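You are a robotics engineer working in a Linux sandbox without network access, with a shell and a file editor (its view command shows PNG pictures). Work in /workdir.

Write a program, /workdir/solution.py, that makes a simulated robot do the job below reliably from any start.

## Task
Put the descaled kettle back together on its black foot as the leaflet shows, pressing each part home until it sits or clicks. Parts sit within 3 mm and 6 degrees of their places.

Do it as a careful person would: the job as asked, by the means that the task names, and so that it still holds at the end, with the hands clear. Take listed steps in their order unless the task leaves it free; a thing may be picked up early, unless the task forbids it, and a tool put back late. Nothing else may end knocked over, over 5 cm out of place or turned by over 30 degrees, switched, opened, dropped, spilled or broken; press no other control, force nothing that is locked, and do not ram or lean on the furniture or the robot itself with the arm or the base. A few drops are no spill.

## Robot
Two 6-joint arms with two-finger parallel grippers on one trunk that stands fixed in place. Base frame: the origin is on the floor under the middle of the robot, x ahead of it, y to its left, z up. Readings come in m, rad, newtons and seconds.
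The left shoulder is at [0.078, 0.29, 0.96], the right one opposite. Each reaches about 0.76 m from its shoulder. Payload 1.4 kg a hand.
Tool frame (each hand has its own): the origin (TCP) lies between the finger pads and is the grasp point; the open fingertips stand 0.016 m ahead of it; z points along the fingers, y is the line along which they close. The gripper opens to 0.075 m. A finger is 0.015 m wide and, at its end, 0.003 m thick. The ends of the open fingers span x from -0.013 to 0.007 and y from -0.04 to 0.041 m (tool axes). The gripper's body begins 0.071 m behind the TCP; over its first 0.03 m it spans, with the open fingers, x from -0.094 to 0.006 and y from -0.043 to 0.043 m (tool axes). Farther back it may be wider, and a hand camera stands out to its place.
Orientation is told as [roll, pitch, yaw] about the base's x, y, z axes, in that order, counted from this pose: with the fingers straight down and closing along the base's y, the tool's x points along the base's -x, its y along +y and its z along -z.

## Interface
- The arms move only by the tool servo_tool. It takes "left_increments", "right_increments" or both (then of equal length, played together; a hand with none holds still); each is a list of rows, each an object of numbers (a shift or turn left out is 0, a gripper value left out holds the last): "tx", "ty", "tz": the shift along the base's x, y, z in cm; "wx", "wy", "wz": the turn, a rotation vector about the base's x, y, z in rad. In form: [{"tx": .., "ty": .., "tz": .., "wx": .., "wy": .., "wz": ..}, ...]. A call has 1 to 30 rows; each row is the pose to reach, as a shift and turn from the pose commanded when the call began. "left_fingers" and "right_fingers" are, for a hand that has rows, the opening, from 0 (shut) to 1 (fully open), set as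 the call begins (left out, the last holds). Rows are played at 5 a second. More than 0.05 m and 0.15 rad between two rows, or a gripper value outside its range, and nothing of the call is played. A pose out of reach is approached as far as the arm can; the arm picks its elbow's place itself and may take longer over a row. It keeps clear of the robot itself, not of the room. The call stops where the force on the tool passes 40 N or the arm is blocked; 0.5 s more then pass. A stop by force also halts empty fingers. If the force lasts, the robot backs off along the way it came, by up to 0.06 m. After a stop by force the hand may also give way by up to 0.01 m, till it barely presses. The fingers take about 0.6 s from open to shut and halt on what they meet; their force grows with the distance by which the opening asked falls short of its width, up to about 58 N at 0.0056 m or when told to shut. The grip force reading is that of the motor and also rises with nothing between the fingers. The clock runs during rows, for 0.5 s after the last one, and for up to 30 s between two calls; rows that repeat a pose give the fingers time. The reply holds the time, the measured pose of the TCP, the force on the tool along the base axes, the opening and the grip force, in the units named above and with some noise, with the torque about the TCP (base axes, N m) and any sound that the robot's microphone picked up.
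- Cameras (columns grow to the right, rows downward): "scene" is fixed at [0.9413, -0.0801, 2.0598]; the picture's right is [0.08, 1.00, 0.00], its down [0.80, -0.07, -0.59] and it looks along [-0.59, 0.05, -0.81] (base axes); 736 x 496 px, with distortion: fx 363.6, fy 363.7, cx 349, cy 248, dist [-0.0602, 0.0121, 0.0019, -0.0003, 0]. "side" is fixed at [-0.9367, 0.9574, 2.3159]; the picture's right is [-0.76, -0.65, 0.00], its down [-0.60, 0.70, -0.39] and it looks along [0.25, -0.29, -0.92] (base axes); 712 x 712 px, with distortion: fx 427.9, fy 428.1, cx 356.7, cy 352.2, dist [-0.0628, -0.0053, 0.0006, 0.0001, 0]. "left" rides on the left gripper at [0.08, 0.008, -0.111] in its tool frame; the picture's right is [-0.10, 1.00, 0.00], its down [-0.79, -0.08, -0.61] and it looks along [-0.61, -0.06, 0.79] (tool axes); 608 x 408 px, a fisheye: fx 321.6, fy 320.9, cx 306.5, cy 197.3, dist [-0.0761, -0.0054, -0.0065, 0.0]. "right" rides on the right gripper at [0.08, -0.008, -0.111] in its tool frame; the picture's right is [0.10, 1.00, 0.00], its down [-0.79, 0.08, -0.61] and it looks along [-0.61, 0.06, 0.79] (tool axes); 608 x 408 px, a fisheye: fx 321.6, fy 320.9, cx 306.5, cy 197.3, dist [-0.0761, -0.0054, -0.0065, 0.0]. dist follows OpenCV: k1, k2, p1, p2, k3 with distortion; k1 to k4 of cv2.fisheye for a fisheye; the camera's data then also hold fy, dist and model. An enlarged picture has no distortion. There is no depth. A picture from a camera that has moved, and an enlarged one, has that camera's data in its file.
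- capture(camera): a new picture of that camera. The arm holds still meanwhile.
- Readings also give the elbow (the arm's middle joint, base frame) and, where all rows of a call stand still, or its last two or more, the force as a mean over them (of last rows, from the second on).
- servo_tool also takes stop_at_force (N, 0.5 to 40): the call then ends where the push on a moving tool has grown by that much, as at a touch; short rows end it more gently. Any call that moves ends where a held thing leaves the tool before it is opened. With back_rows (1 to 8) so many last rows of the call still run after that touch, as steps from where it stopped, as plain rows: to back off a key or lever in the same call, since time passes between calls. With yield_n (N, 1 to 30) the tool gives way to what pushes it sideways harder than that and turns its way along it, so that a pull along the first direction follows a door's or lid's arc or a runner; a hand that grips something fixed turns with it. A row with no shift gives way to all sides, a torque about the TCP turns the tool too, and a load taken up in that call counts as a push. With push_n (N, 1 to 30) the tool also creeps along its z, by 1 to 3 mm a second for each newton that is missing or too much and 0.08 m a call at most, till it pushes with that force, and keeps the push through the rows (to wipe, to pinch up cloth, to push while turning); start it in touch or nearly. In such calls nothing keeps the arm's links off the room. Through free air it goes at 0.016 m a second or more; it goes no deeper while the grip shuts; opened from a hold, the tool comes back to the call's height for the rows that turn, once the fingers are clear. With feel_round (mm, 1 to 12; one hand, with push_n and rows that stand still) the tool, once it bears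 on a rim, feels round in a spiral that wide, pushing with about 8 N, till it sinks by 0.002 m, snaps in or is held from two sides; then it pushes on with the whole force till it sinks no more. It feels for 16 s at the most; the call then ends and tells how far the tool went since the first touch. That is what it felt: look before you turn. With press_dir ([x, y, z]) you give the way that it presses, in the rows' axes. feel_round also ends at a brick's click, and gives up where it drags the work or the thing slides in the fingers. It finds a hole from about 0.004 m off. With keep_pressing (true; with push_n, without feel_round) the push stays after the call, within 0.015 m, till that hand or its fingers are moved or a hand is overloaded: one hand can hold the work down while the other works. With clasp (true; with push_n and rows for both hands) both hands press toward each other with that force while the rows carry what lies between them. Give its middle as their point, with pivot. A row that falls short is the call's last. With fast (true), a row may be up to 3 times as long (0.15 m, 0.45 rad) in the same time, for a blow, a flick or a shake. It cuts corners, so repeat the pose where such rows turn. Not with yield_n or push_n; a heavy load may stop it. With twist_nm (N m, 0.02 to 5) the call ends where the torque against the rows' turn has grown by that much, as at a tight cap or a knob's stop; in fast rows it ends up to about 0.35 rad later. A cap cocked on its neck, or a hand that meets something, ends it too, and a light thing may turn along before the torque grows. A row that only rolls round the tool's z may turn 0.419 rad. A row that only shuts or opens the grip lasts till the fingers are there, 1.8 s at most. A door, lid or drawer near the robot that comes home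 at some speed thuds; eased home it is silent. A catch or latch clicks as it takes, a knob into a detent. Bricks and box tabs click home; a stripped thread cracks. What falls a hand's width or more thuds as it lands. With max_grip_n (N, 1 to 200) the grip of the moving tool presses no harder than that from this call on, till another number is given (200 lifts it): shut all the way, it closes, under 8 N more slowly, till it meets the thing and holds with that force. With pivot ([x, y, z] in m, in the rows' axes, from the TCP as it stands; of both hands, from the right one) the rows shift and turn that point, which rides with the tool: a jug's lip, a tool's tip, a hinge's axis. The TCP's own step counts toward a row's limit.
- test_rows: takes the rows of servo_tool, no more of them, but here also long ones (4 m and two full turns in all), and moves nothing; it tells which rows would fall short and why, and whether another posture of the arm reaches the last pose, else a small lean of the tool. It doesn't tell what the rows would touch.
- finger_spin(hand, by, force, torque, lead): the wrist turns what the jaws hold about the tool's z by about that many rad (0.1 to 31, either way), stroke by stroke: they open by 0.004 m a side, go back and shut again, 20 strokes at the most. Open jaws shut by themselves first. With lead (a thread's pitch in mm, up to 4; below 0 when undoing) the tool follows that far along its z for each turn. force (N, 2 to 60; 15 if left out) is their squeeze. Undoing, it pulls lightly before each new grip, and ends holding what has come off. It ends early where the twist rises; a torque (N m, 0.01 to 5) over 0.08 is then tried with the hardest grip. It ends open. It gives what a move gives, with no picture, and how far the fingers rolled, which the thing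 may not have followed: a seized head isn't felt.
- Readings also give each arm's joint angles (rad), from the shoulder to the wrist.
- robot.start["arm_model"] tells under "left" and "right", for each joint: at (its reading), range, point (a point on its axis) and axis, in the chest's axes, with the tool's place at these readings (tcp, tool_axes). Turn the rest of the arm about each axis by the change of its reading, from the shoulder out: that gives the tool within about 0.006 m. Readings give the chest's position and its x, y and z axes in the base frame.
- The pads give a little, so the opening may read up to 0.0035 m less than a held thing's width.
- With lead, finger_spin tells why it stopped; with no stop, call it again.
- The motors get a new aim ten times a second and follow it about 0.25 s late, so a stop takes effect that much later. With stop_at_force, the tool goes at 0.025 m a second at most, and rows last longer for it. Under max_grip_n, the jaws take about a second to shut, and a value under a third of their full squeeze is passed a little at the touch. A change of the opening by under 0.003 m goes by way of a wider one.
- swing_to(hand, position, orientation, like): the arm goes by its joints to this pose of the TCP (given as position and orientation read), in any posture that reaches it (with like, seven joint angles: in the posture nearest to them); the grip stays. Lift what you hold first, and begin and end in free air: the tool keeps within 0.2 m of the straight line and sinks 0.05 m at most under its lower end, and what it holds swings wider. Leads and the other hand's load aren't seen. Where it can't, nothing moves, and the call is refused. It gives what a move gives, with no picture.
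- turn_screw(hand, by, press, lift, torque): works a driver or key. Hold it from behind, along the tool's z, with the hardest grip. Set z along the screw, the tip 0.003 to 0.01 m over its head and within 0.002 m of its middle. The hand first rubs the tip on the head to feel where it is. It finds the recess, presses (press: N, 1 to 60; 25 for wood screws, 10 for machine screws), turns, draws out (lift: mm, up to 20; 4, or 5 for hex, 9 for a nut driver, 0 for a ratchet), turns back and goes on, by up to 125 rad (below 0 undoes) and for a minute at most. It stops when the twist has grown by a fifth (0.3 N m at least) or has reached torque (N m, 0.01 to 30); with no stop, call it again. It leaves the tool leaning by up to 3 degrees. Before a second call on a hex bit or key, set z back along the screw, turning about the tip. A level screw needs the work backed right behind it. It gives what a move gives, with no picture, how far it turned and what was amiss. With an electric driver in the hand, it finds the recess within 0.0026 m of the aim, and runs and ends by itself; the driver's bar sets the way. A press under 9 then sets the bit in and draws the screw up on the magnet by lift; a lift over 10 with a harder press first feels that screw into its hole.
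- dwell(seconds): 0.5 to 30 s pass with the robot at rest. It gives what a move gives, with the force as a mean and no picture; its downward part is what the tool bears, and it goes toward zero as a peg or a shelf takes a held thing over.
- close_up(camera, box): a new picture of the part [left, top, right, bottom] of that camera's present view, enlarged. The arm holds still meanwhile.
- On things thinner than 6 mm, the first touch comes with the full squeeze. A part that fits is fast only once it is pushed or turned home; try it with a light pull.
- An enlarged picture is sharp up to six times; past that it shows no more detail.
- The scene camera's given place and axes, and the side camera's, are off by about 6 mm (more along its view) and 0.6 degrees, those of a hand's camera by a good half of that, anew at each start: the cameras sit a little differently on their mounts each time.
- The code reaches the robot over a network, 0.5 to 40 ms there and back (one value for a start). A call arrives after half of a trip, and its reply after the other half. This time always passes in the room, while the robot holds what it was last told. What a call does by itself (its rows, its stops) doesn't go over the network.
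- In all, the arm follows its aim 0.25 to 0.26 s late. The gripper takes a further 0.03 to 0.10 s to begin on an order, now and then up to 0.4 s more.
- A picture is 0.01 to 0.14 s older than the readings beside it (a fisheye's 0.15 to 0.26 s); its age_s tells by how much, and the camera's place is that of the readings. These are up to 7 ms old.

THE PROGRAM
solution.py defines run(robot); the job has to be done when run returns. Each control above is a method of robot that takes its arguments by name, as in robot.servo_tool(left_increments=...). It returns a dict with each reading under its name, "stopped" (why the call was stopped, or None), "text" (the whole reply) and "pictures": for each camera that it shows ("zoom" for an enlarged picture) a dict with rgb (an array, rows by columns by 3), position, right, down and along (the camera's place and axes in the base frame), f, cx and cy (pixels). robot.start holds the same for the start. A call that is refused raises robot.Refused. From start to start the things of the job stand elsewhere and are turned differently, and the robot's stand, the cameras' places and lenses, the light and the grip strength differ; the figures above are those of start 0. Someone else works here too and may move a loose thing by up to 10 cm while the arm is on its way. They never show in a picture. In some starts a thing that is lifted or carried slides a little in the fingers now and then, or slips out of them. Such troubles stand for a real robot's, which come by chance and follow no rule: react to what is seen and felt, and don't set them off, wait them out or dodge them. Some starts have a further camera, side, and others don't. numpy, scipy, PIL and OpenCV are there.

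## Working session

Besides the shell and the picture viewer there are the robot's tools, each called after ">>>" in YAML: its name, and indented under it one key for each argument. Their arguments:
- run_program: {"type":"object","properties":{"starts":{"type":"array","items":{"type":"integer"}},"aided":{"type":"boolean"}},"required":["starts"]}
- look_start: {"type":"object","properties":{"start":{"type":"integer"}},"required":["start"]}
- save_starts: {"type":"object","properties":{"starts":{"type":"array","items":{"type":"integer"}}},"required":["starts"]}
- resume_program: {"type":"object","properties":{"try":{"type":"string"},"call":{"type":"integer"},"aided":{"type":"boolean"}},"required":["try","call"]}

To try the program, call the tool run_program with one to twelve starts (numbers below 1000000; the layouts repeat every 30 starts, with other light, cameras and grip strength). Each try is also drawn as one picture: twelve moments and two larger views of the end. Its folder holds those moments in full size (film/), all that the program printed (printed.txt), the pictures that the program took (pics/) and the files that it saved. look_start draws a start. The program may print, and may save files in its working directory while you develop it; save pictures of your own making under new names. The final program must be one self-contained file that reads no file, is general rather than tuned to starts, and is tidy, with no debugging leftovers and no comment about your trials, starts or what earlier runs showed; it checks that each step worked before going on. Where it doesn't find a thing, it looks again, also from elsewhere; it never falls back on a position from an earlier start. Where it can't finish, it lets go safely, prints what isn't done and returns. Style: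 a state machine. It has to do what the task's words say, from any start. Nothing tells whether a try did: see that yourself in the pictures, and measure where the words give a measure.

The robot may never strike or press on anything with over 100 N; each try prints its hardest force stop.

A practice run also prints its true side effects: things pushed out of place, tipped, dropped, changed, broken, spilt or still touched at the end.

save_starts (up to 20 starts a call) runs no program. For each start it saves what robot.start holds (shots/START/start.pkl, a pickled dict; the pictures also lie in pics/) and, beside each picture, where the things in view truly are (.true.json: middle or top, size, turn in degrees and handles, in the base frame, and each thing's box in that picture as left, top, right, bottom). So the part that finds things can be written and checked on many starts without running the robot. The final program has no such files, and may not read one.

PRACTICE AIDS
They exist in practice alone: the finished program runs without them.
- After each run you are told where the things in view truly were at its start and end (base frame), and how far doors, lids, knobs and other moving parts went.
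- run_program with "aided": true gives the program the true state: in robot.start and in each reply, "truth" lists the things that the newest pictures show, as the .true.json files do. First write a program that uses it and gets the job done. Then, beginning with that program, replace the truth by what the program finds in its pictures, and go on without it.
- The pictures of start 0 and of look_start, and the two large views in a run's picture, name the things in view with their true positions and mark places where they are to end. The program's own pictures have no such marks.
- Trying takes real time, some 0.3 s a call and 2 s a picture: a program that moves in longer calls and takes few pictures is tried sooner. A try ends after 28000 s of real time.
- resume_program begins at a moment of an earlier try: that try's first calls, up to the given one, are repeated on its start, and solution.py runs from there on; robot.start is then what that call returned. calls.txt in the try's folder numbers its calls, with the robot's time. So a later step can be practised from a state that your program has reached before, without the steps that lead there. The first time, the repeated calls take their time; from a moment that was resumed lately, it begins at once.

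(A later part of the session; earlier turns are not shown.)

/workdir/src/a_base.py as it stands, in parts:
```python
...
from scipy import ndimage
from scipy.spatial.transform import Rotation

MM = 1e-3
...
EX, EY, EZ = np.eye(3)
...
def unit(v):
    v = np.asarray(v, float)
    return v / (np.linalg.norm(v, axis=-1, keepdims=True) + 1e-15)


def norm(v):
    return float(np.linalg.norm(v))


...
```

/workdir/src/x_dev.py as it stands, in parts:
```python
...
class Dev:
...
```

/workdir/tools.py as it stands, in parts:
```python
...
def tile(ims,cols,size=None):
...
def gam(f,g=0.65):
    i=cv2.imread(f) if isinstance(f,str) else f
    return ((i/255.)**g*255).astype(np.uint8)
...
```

View /tmp/a.png

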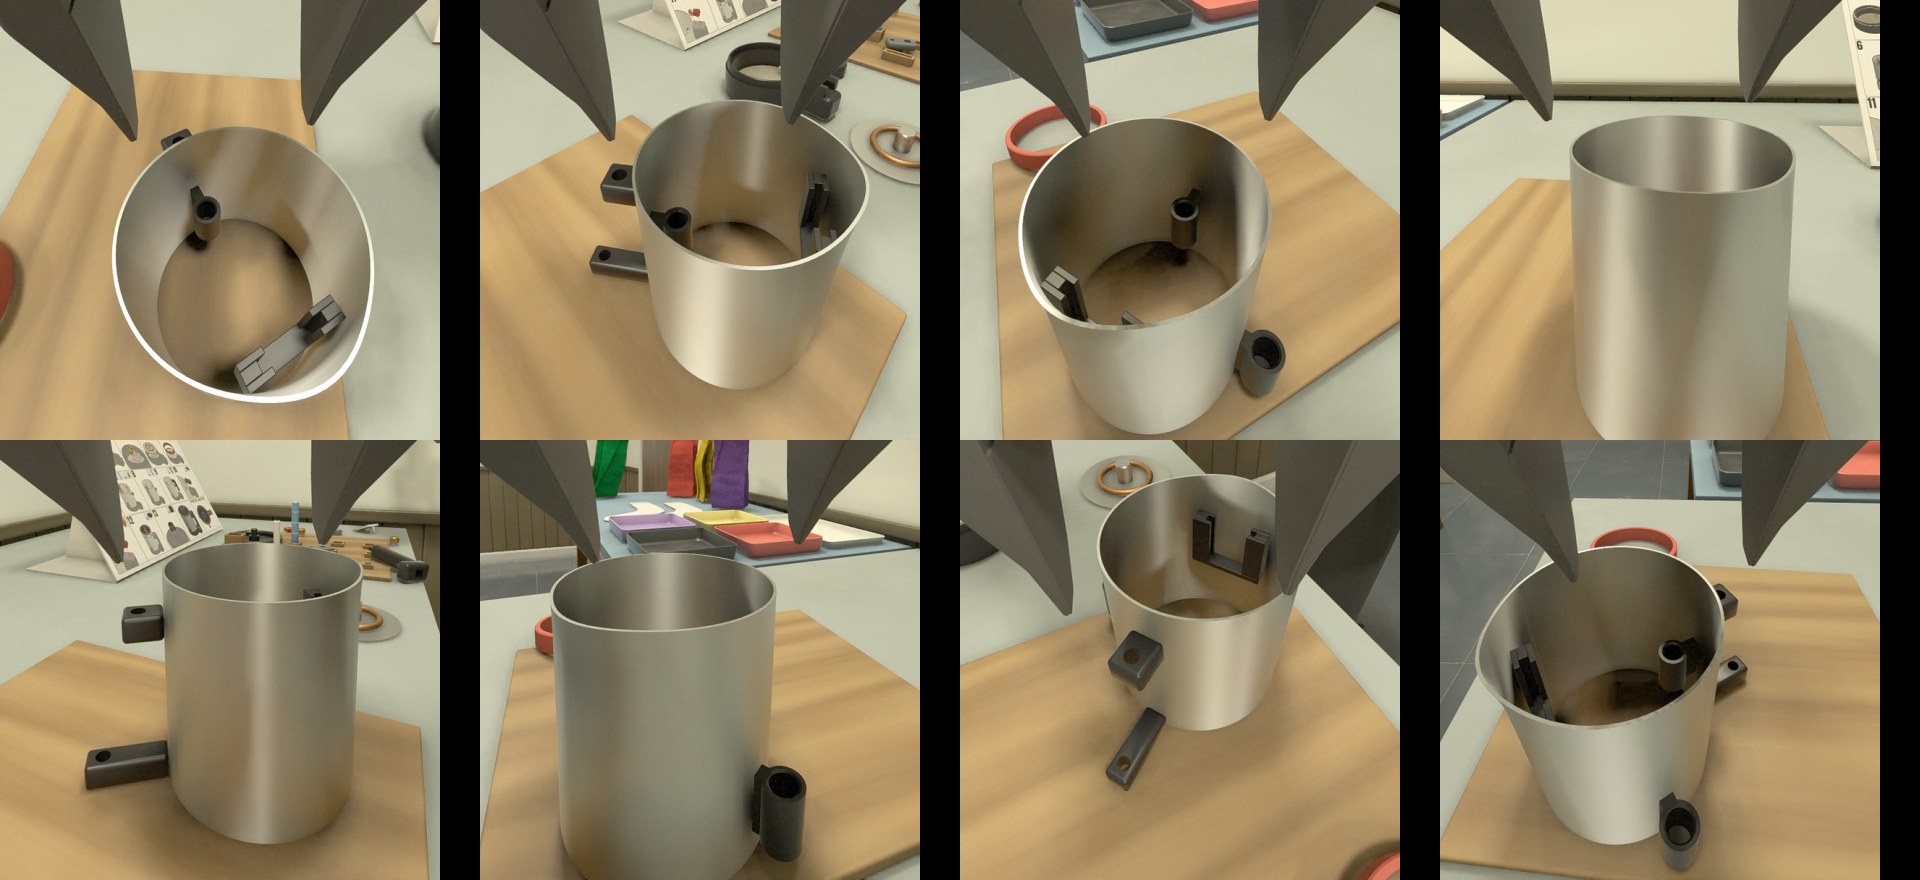

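View /tmp/b.png

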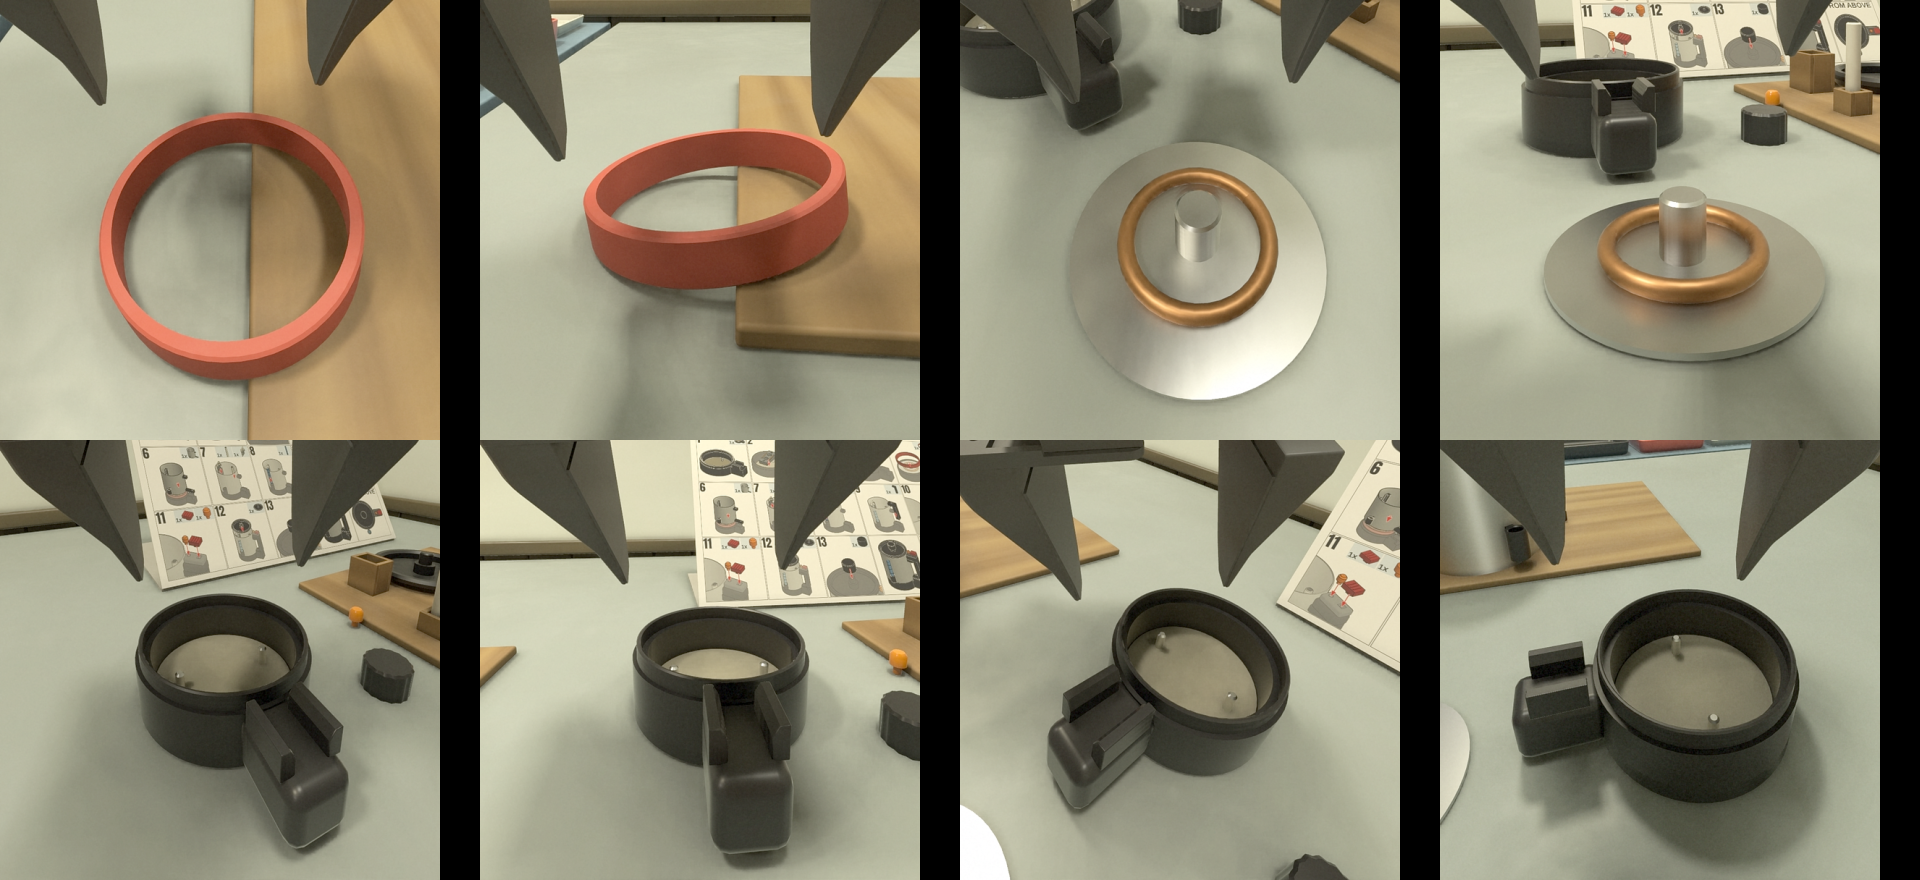

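View /tmp/c.png

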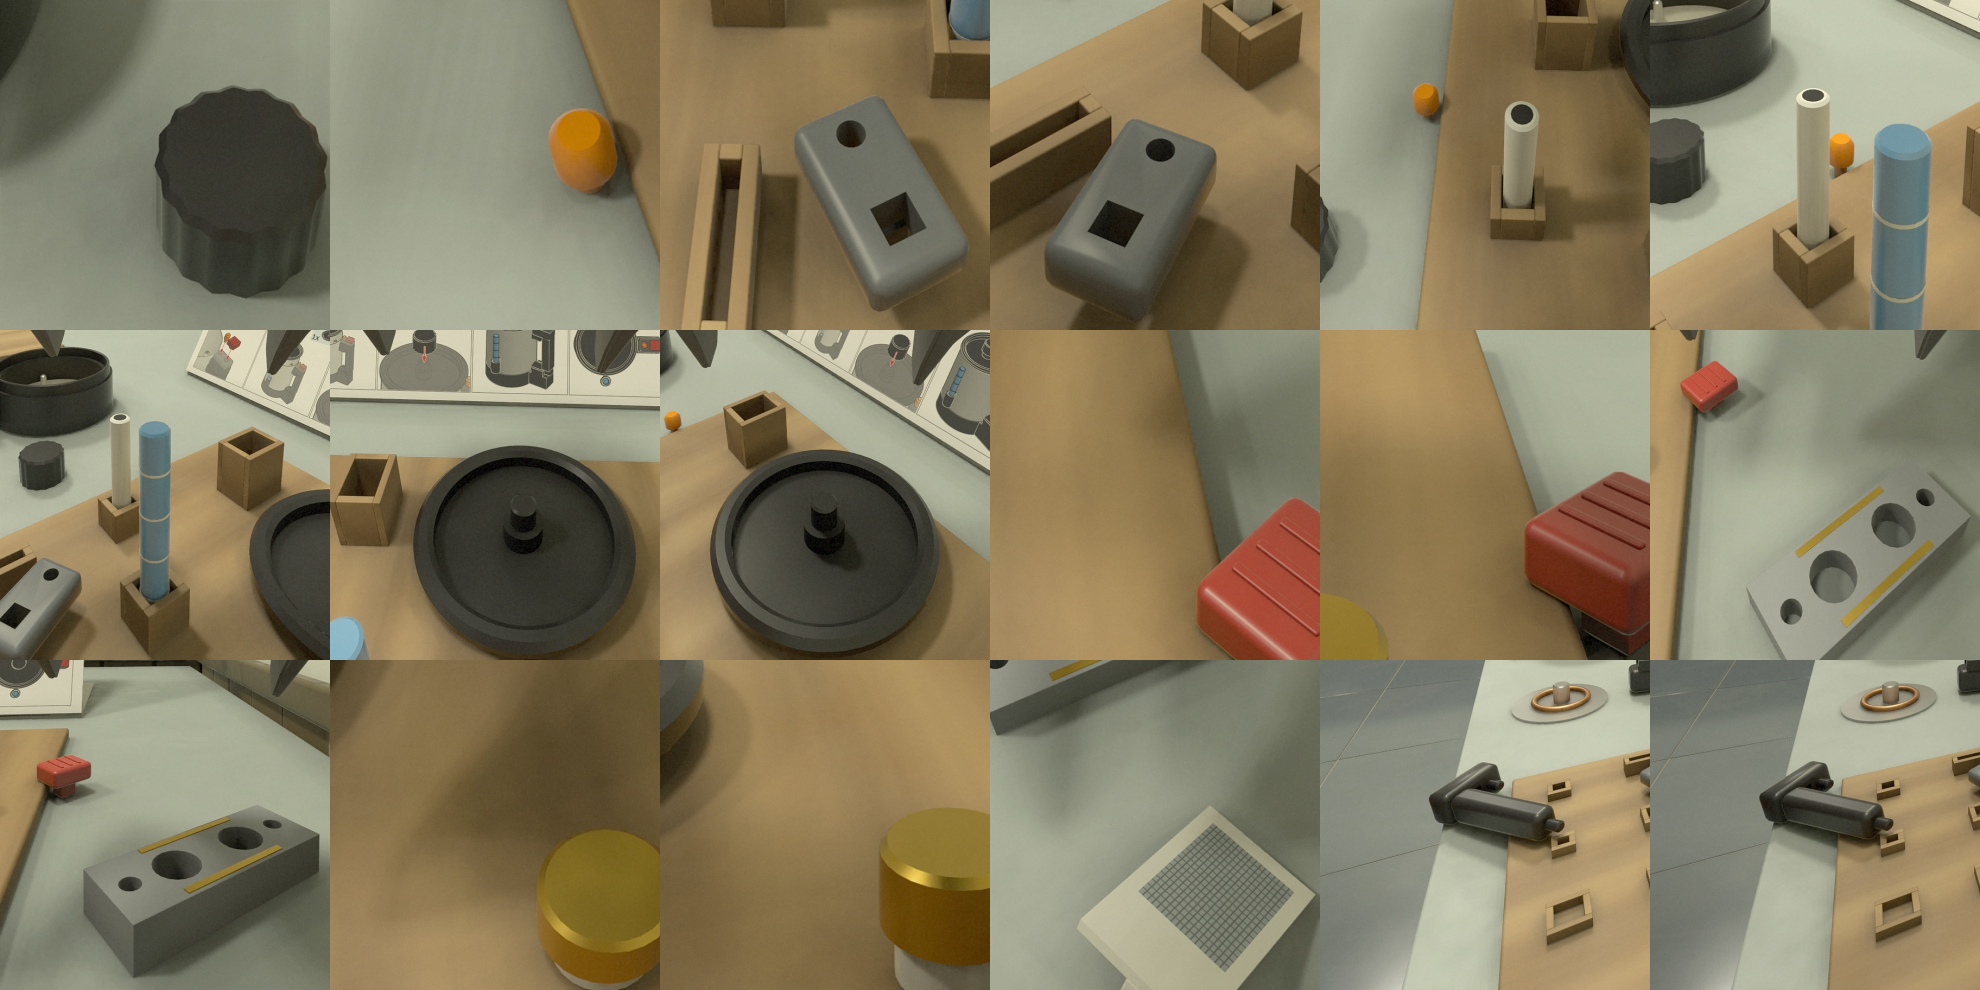

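```bash
cd /workdir; cat > src/c_shape.py <<'E'


# ------------------------------------------------------------------ shapes

def spread(length, step):
    """Evenly spaced shares of a length, none at its ends."""
    count = max(1, round(length / step + 0.013))
    return (np.arange(count) + 0.5) / count


def spokes(angles):
    return np.stack([np.cos(angles), np.sin(angles), np.zeros_like(angles)], -1)


class Shape:
    """A rigid body put together, in millimetres, from turned and convex pieces.

    It knows its edges (for matching with pictures), points on its skin (for colour and
    clearance) and which lines of sight it blocks. An edge sample is a point on a core line,
    a rounding radius about that line, and the wedge of directions that the skin faces there.
    """

    OUTLINE, CREASE, MARK = range(3)

    def __init__(self, step):
        self.step = step
        self.solids, self._edges, self._skin = [], [], []

    def _edge(self, points, tangent, one, other, length, paint, kind=CREASE, radius=0.0):
        facing = unit(np.asarray(one) + other)
        columns = [points * MM, tangent, facing, (facing * one).sum(-1, keepdims=True), np.reshape(radius, (-1, 1)) * MM,
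                   [length * MM / len(points), kind, PAINT_NAMES.index(paint), len(self.solids)]]
        self._edges.append(np.hstack([np.broadcast_to(c, (len(points), np.shape(c)[-1])) for c in columns]))

    def _line(self, a, b, one, other, paint, kind=CREASE, radius=0.0):
        length = norm(b - a)
        self._edge(a + np.outer(spread(length, self.step), b - a), unit(b - a), one, other, length, paint, kind, radius)

    def _cover(self, points, normals, paint):
        tags = np.broadcast_to([PAINT_NAMES.index(paint), len(self.solids)], (len(points), 2))
        self._skin.append(np.hstack([points * MM, np.broadcast_to(normals, points.shape), tags]))

    def _round(self, radius, step):
        return spokes(spread(2 * math.pi * radius, min(step, radius / 3)) * 2 * math.pi)

    def lathe(self, paint, profile, at=(0, 0), smooth=False):
        """A turned piece; its (radius, height) profile runs with the material on its left."""
        profile, centre = np.array(profile, float), np.array([*at, 0.0])
        run = np.diff(profile, axis=0)
        normals = unit(run[:, ::-1] * [1, -1])
        closed = np.allclose(profile[0], profile[-1])
        for i in range(0 if closed else 1, len(run)):
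            r, z = profile[i]
            out = self._round(r, self.step)
            one, other = (out * n[0] + EZ * n[1] for n in (normals[i - 1], normals[i]))
            self._edge(centre + out * r + EZ * z, np.cross(EZ, out), one, other, 2 * math.pi * r, paint,
                       self.OUTLINE if smooth else self.CREASE)
        for start, along, normal in zip(profile, run, normals):
            if normal[0] > 0.9 and not smooth:
                r, z = (start + np.outer(spread(norm(along), self.step), along)).T
                for one, other in ((EX, EY), (EY, -EX), (-EX, -EY), (-EY, EX)):
                    self._edge(centre + np.outer(z, EZ), EZ, one, other, norm(along), paint, self.OUTLINE, r)
            for r, z in start + np.outer(spread(norm(along), 1.5 * self.step), along):
                out = self._round(r, self.step * min(6, max(1.5, 2.2 * self.step / norm(along))))
                self._cover(centre + out * r + EZ * z, out * normal[0] + EZ * normal[1], paint)
        low, high = profile[:, 1].min(), profile[:, 1].max()
        self.solids.append((self._meets_lathe, (centre * MM, profile * MM), (centre + EZ * (low + high) / 2) * MM,
                            math.hypot(profile[:, 0].max(), (high - low) / 2) * MM))
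        return self

    def rod(self, paint, radius, low, high, at=(0, 0), bevels=(0, 0)):
        below = [(radius - bevels[0], low)] * (bevels[0] > 0) + [(radius, low + bevels[0])]
        above = [(radius, high - bevels[1])] + [(radius - bevels[1], high)] * (bevels[1] > 0)
        return self.lathe(paint, [(0, low)] + below + above + [(0, high)], at)

    def hull(self, paint, corners, rounding=0.0):
        """The convex hull of some corners, grown by a rounding radius."""
        corners = np.array(corners, float)
        planes = ConvexHull(corners).equations
        planes = planes[np.unique(np.round(planes[:, :3], 2) + 0.0, axis=0, return_index=True)[1]]
        touching = np.abs(corners @ planes[:, :3].T + planes[:, 3]) < 0.02
        normals = list(planes[:, :3])
        for i, j in itertools.combinations(range(len(planes)), 2):
            ends = corners[touching[:, i] & touching[:, j]]
            if len(ends) == 2:
                one, other = planes[i, :3], planes[j, :3]
                self._line(*ends, one, other, paint, self.OUTLINE if rounding or one @ other > 0.9 else self.CREASE, rounding)
                ridge = ends[0] + np.outer(spread(norm(ends[1] - ends[0]), 1.5 * self.step), ends[1] - ends[0])
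                self._cover(ridge + unit(one + other) * rounding, unit(one + other), paint)
                normals += [unit(one + other)] * (rounding > 0)
        for plane, touch in zip(planes, touching.T):
            face = corners[touch]
            u = unit(face[1] - face[0])
            axes = np.array([u, np.cross(plane[:3], u)])
            flat = (face - face[0]) @ axes.T
            ticks = [low + spread(size, 1.5 * self.step) * size for low, size in zip(flat.min(0), np.ptp(flat, axis=0))]
            grid = face[0] + np.stack(np.meshgrid(*ticks), -1).reshape(-1, 2) @ axes
            grid = grid[(grid @ planes[:, :3].T + planes[:, 3]).max(1) < 0.02]
            self._cover(grid + plane[:3] * rounding, plane[:3], paint)
        normals, middle = np.array(normals), corners.mean(0)
        self.solids.append((self._meets_hull, (normals, ((corners @ normals.T).max(0) + rounding) * MM), middle * MM,
                            (np.linalg.norm(corners - middle, axis=1).max() + rounding) * MM))
        return self

    def box(self, paint, x, y, z, rounding=0.0):
        spans = [(min(span) + rounding, max(span) - rounding) for span in (x, y, z)]
        return self.hull(paint, list(itertools.product(*spans)), rounding)

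    def mark(self, paint, corners, normal):
        """A convex patch of another colour, or a hole, on a flat face."""
        corners, normal = np.array(corners, float), np.asarray(normal, float)
        if np.cross(corners[1] - corners[0], corners[2] - corners[1]) @ normal < 0:
            corners = corners[::-1]
        skin = np.vstack(self._skin)
        inside = np.abs((skin[:, :3] / MM - corners[0]) @ normal) < 0.8
        for a, b in zip(corners, np.roll(corners, -1, 0)):
            self._line(a, b, normal, normal, paint, self.MARK)
            self._edges[-1][:, -1] = -1
            inside &= (skin[:, :3] / MM - a) @ np.cross(normal, b - a) > 0
        skin[inside, 6] = PAINT_NAMES.index(paint)
        self._skin = [skin]
        return self

    def bore(self, radius, centre, normal=EZ):
        return self.mark("hole", centre + spokes(np.arange(24) * math.pi / 12) * radius / math.cos(math.pi / 24), normal)

    def patch(self, paint, x, y, z):
        return self.mark(paint, [(x[0], y[0], z), (x[1], y[0], z), (x[1], y[1], z), (x[0], y[1], z)], EZ)

    def finish(self, warp=None):
        edges, skin = np.vstack(self._edges), np.vstack(self._skin)
        if warp:
            edges[:, 3:6] = unit(warp(edges[:, :3] + edges[:, 3:6] * 1e-5) - warp(edges[:, :3]))
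            edges[:, :3], skin[:, :3] = warp(edges[:, :3]), warp(skin[:, :3])
        self.core, self.tangent, self.facing = edges[:, :3], edges[:, 3:6], edges[:, 6:9]
        self.wedge, self.rounding, self.length = edges[:, 9:12].T
        self.kind, self.paint, self.owner = edges[:, 12:].T.astype(int)
        self.rank = np.arange(len(edges)) * 0.6180339887 % 1
        self.skin, self.normal = skin[:, :3], skin[:, 3:6]
        self.skin_paint, self.skin_owner = skin[:, 6:].T.astype(int)
        self.skin_rank = np.arange(len(skin)) * 0.6180339887 % 1
        self.middle = (self.skin.min(0) + self.skin.max(0)) / 2
        self.radius = np.linalg.norm(self.skin - self.middle, axis=1).max()
        return self

    @staticmethod
    def _meets_hull(data, eye, rays, reach):
        normals, offsets = data
        rate = rays @ normals.T
        at = (offsets - normals @ eye) / np.where(np.abs(rate) < 1e-12, 1e-12, rate)
        enter, leave = np.where(rate < 0, at, 0).max(1), np.where(rate < 0, np.inf, at).min(1)
        return (enter < leave) & (enter < reach)

    @staticmethod
    def _meets_lathe(data, eye, rays, reach):
        centre, profile = data
        eye = eye - centre
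        (r0, z0), (r1, z1) = profile[:-1].T, profile[1:].T
        flat = np.abs(z1 - z0) < 1e-6
        aa, ab, bb = (rays[:, :2] ** 2).sum(1)[:, None], (rays[:, :2] @ eye[:2])[:, None], eye[:2] @ eye[:2]
        rise, reach = rays[:, 2:] + 1e-12, reach[:, None]
        at = (z0[flat] - eye[2]) / rise
        square = (aa * at + 2 * ab) * at + bb
        hit = ((at > 0) & (at < reach) & ((square - r0[flat] ** 2) * (square - r1[flat] ** 2) < 0)).any(1)
        r0, z0, r1, z1 = r0[~flat], z0[~flat], r1[~flat], z1[~flat]
        slope = (r1 - r0) / (z1 - z0)
        base, grow = r0 + slope * (eye[2] - z0), slope * rise
        a, b, c = aa - grow ** 2 + 1e-15, ab - base * grow, bb - base ** 2
        square = b * b - a * c
        root = np.sqrt(np.maximum(square, 0))
        for at in ((-b - root) / a, (-b + root) / a):
            z = eye[2] + at * rise
            hit |= ((square > 0) & (at > 0) & (at < reach) & ((z - z0) * (z - z1) < 0)).any(1)
        return hit

    def hides(self, eye, points, owners=None, slack=0.4 * MM):
        """Which points (own frame) the body hides from the eye."""
        rays = points - eye
        reach = np.linalg.norm(rays, axis=1)
        rays = rays / reach[:, None]
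        hidden = np.zeros(len(points), bool)
        for index, (meets, data, middle, radius) in enumerate(self.solids):
            ahead = rays @ (middle - eye)
            near = ~hidden & (norm(middle - eye) ** 2 - ahead ** 2 < radius ** 2) & (ahead - radius < reach)
            if owners is not None and meets is self._meets_hull:
                near &= owners != index
            if near.any():
                hidden[near] = meets(data, eye, rays[near], reach[near] - slack)
        return hidden

    def contour(self, eye, index):
        """Where edge samples lie as seen from the eye, their outward direction, and whether they show."""
        core, tangent, facing, wedge = self.core[index], self.tangent[index], self.facing[index], self.wedge[index]
        sight = eye - core
        sight -= tangent * (sight * tangent).sum(1, keepdims=True)
        distance = np.linalg.norm(sight, axis=1, keepdims=True) + 1e-12
        sight /= distance
        across = np.cross(tangent, sight)
        mark = self.kind[index] == self.MARK
        across[((across * facing).sum(1) < 0) & ~mark] *= -1
        sine = np.minimum(self.rounding[index, None] / distance, 1)
        outward = across * np.sqrt(1 - sine ** 2) + sight * sine
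        outline = ((outward * facing).sum(1) >= wedge) & (sine[:, 0] < 1) & ~mark
        frontal = (sight * facing).sum(1) > np.sqrt(np.maximum(1 - wedge ** 2, 0.01))
        return core + outward * self.rounding[index, None], outward, outline, outline | (frontal & (self.kind[index] != self.OUTLINE))

    def edges_from(self, eye, spacing):
        """Edge samples, about a spacing apart, that the eye sees: index, place, outward direction, is outline."""
        index = np.flatnonzero(self.rank < self.length / spacing)
        points, outward, outline, shows = self.contour(eye, index)
        lifted = points + 0.08 * MM * np.where(outline[:, None], outward, self.facing[index])
        shows[shows] = ~self.hides(eye, lifted[shows], self.owner[index][shows])
        return index[shows], points[shows], outward[shows], outline[shows]

    def skin_from(self, eye, count):
        """Indices of skin points, out of about so many, that face the eye unhidden."""
        index = np.flatnonzero(self.skin_rank < count / len(self.skin))
        index = index[(unit(eye - self.skin[index]) * self.normal[index]).sum(1) > 0.25]
        return index[~self.hides(eye, self.skin[index], self.skin_owner[index])]
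E
sed -i 's/^from scipy.spatial.transform/from scipy.spatial import ConvexHull, cKDTree\nfrom scipy.spatial.transform/' src/a_base.py
python3 -c "
from tools import *
log=pickle.load(open('runs/005_start0/log.pkl','rb'))
def cr(n,b,s):
    i=gam(list(log[n][2]['pictures'].values())[0]['rgb'][::-1,::-1,::-1],0.5); k=max(i.shape[:2])/s
    return i[int(b[1]*k):int(b[3]*k),int(b[0]*k):int(b[2]*k)]
cv2.imwrite('/tmp/a.png',tile([cr(2,(220,280,360,410),440),cr(15,(200,50,330,160),440),cr(2,(160,170,250,260),440),cr(35,(60,140,370,370),440),cr(30,(140,150,340,420),440),cr(77,(100,80,260,200),330)],3,(560,440)))
"
```

```text
(no output)
```

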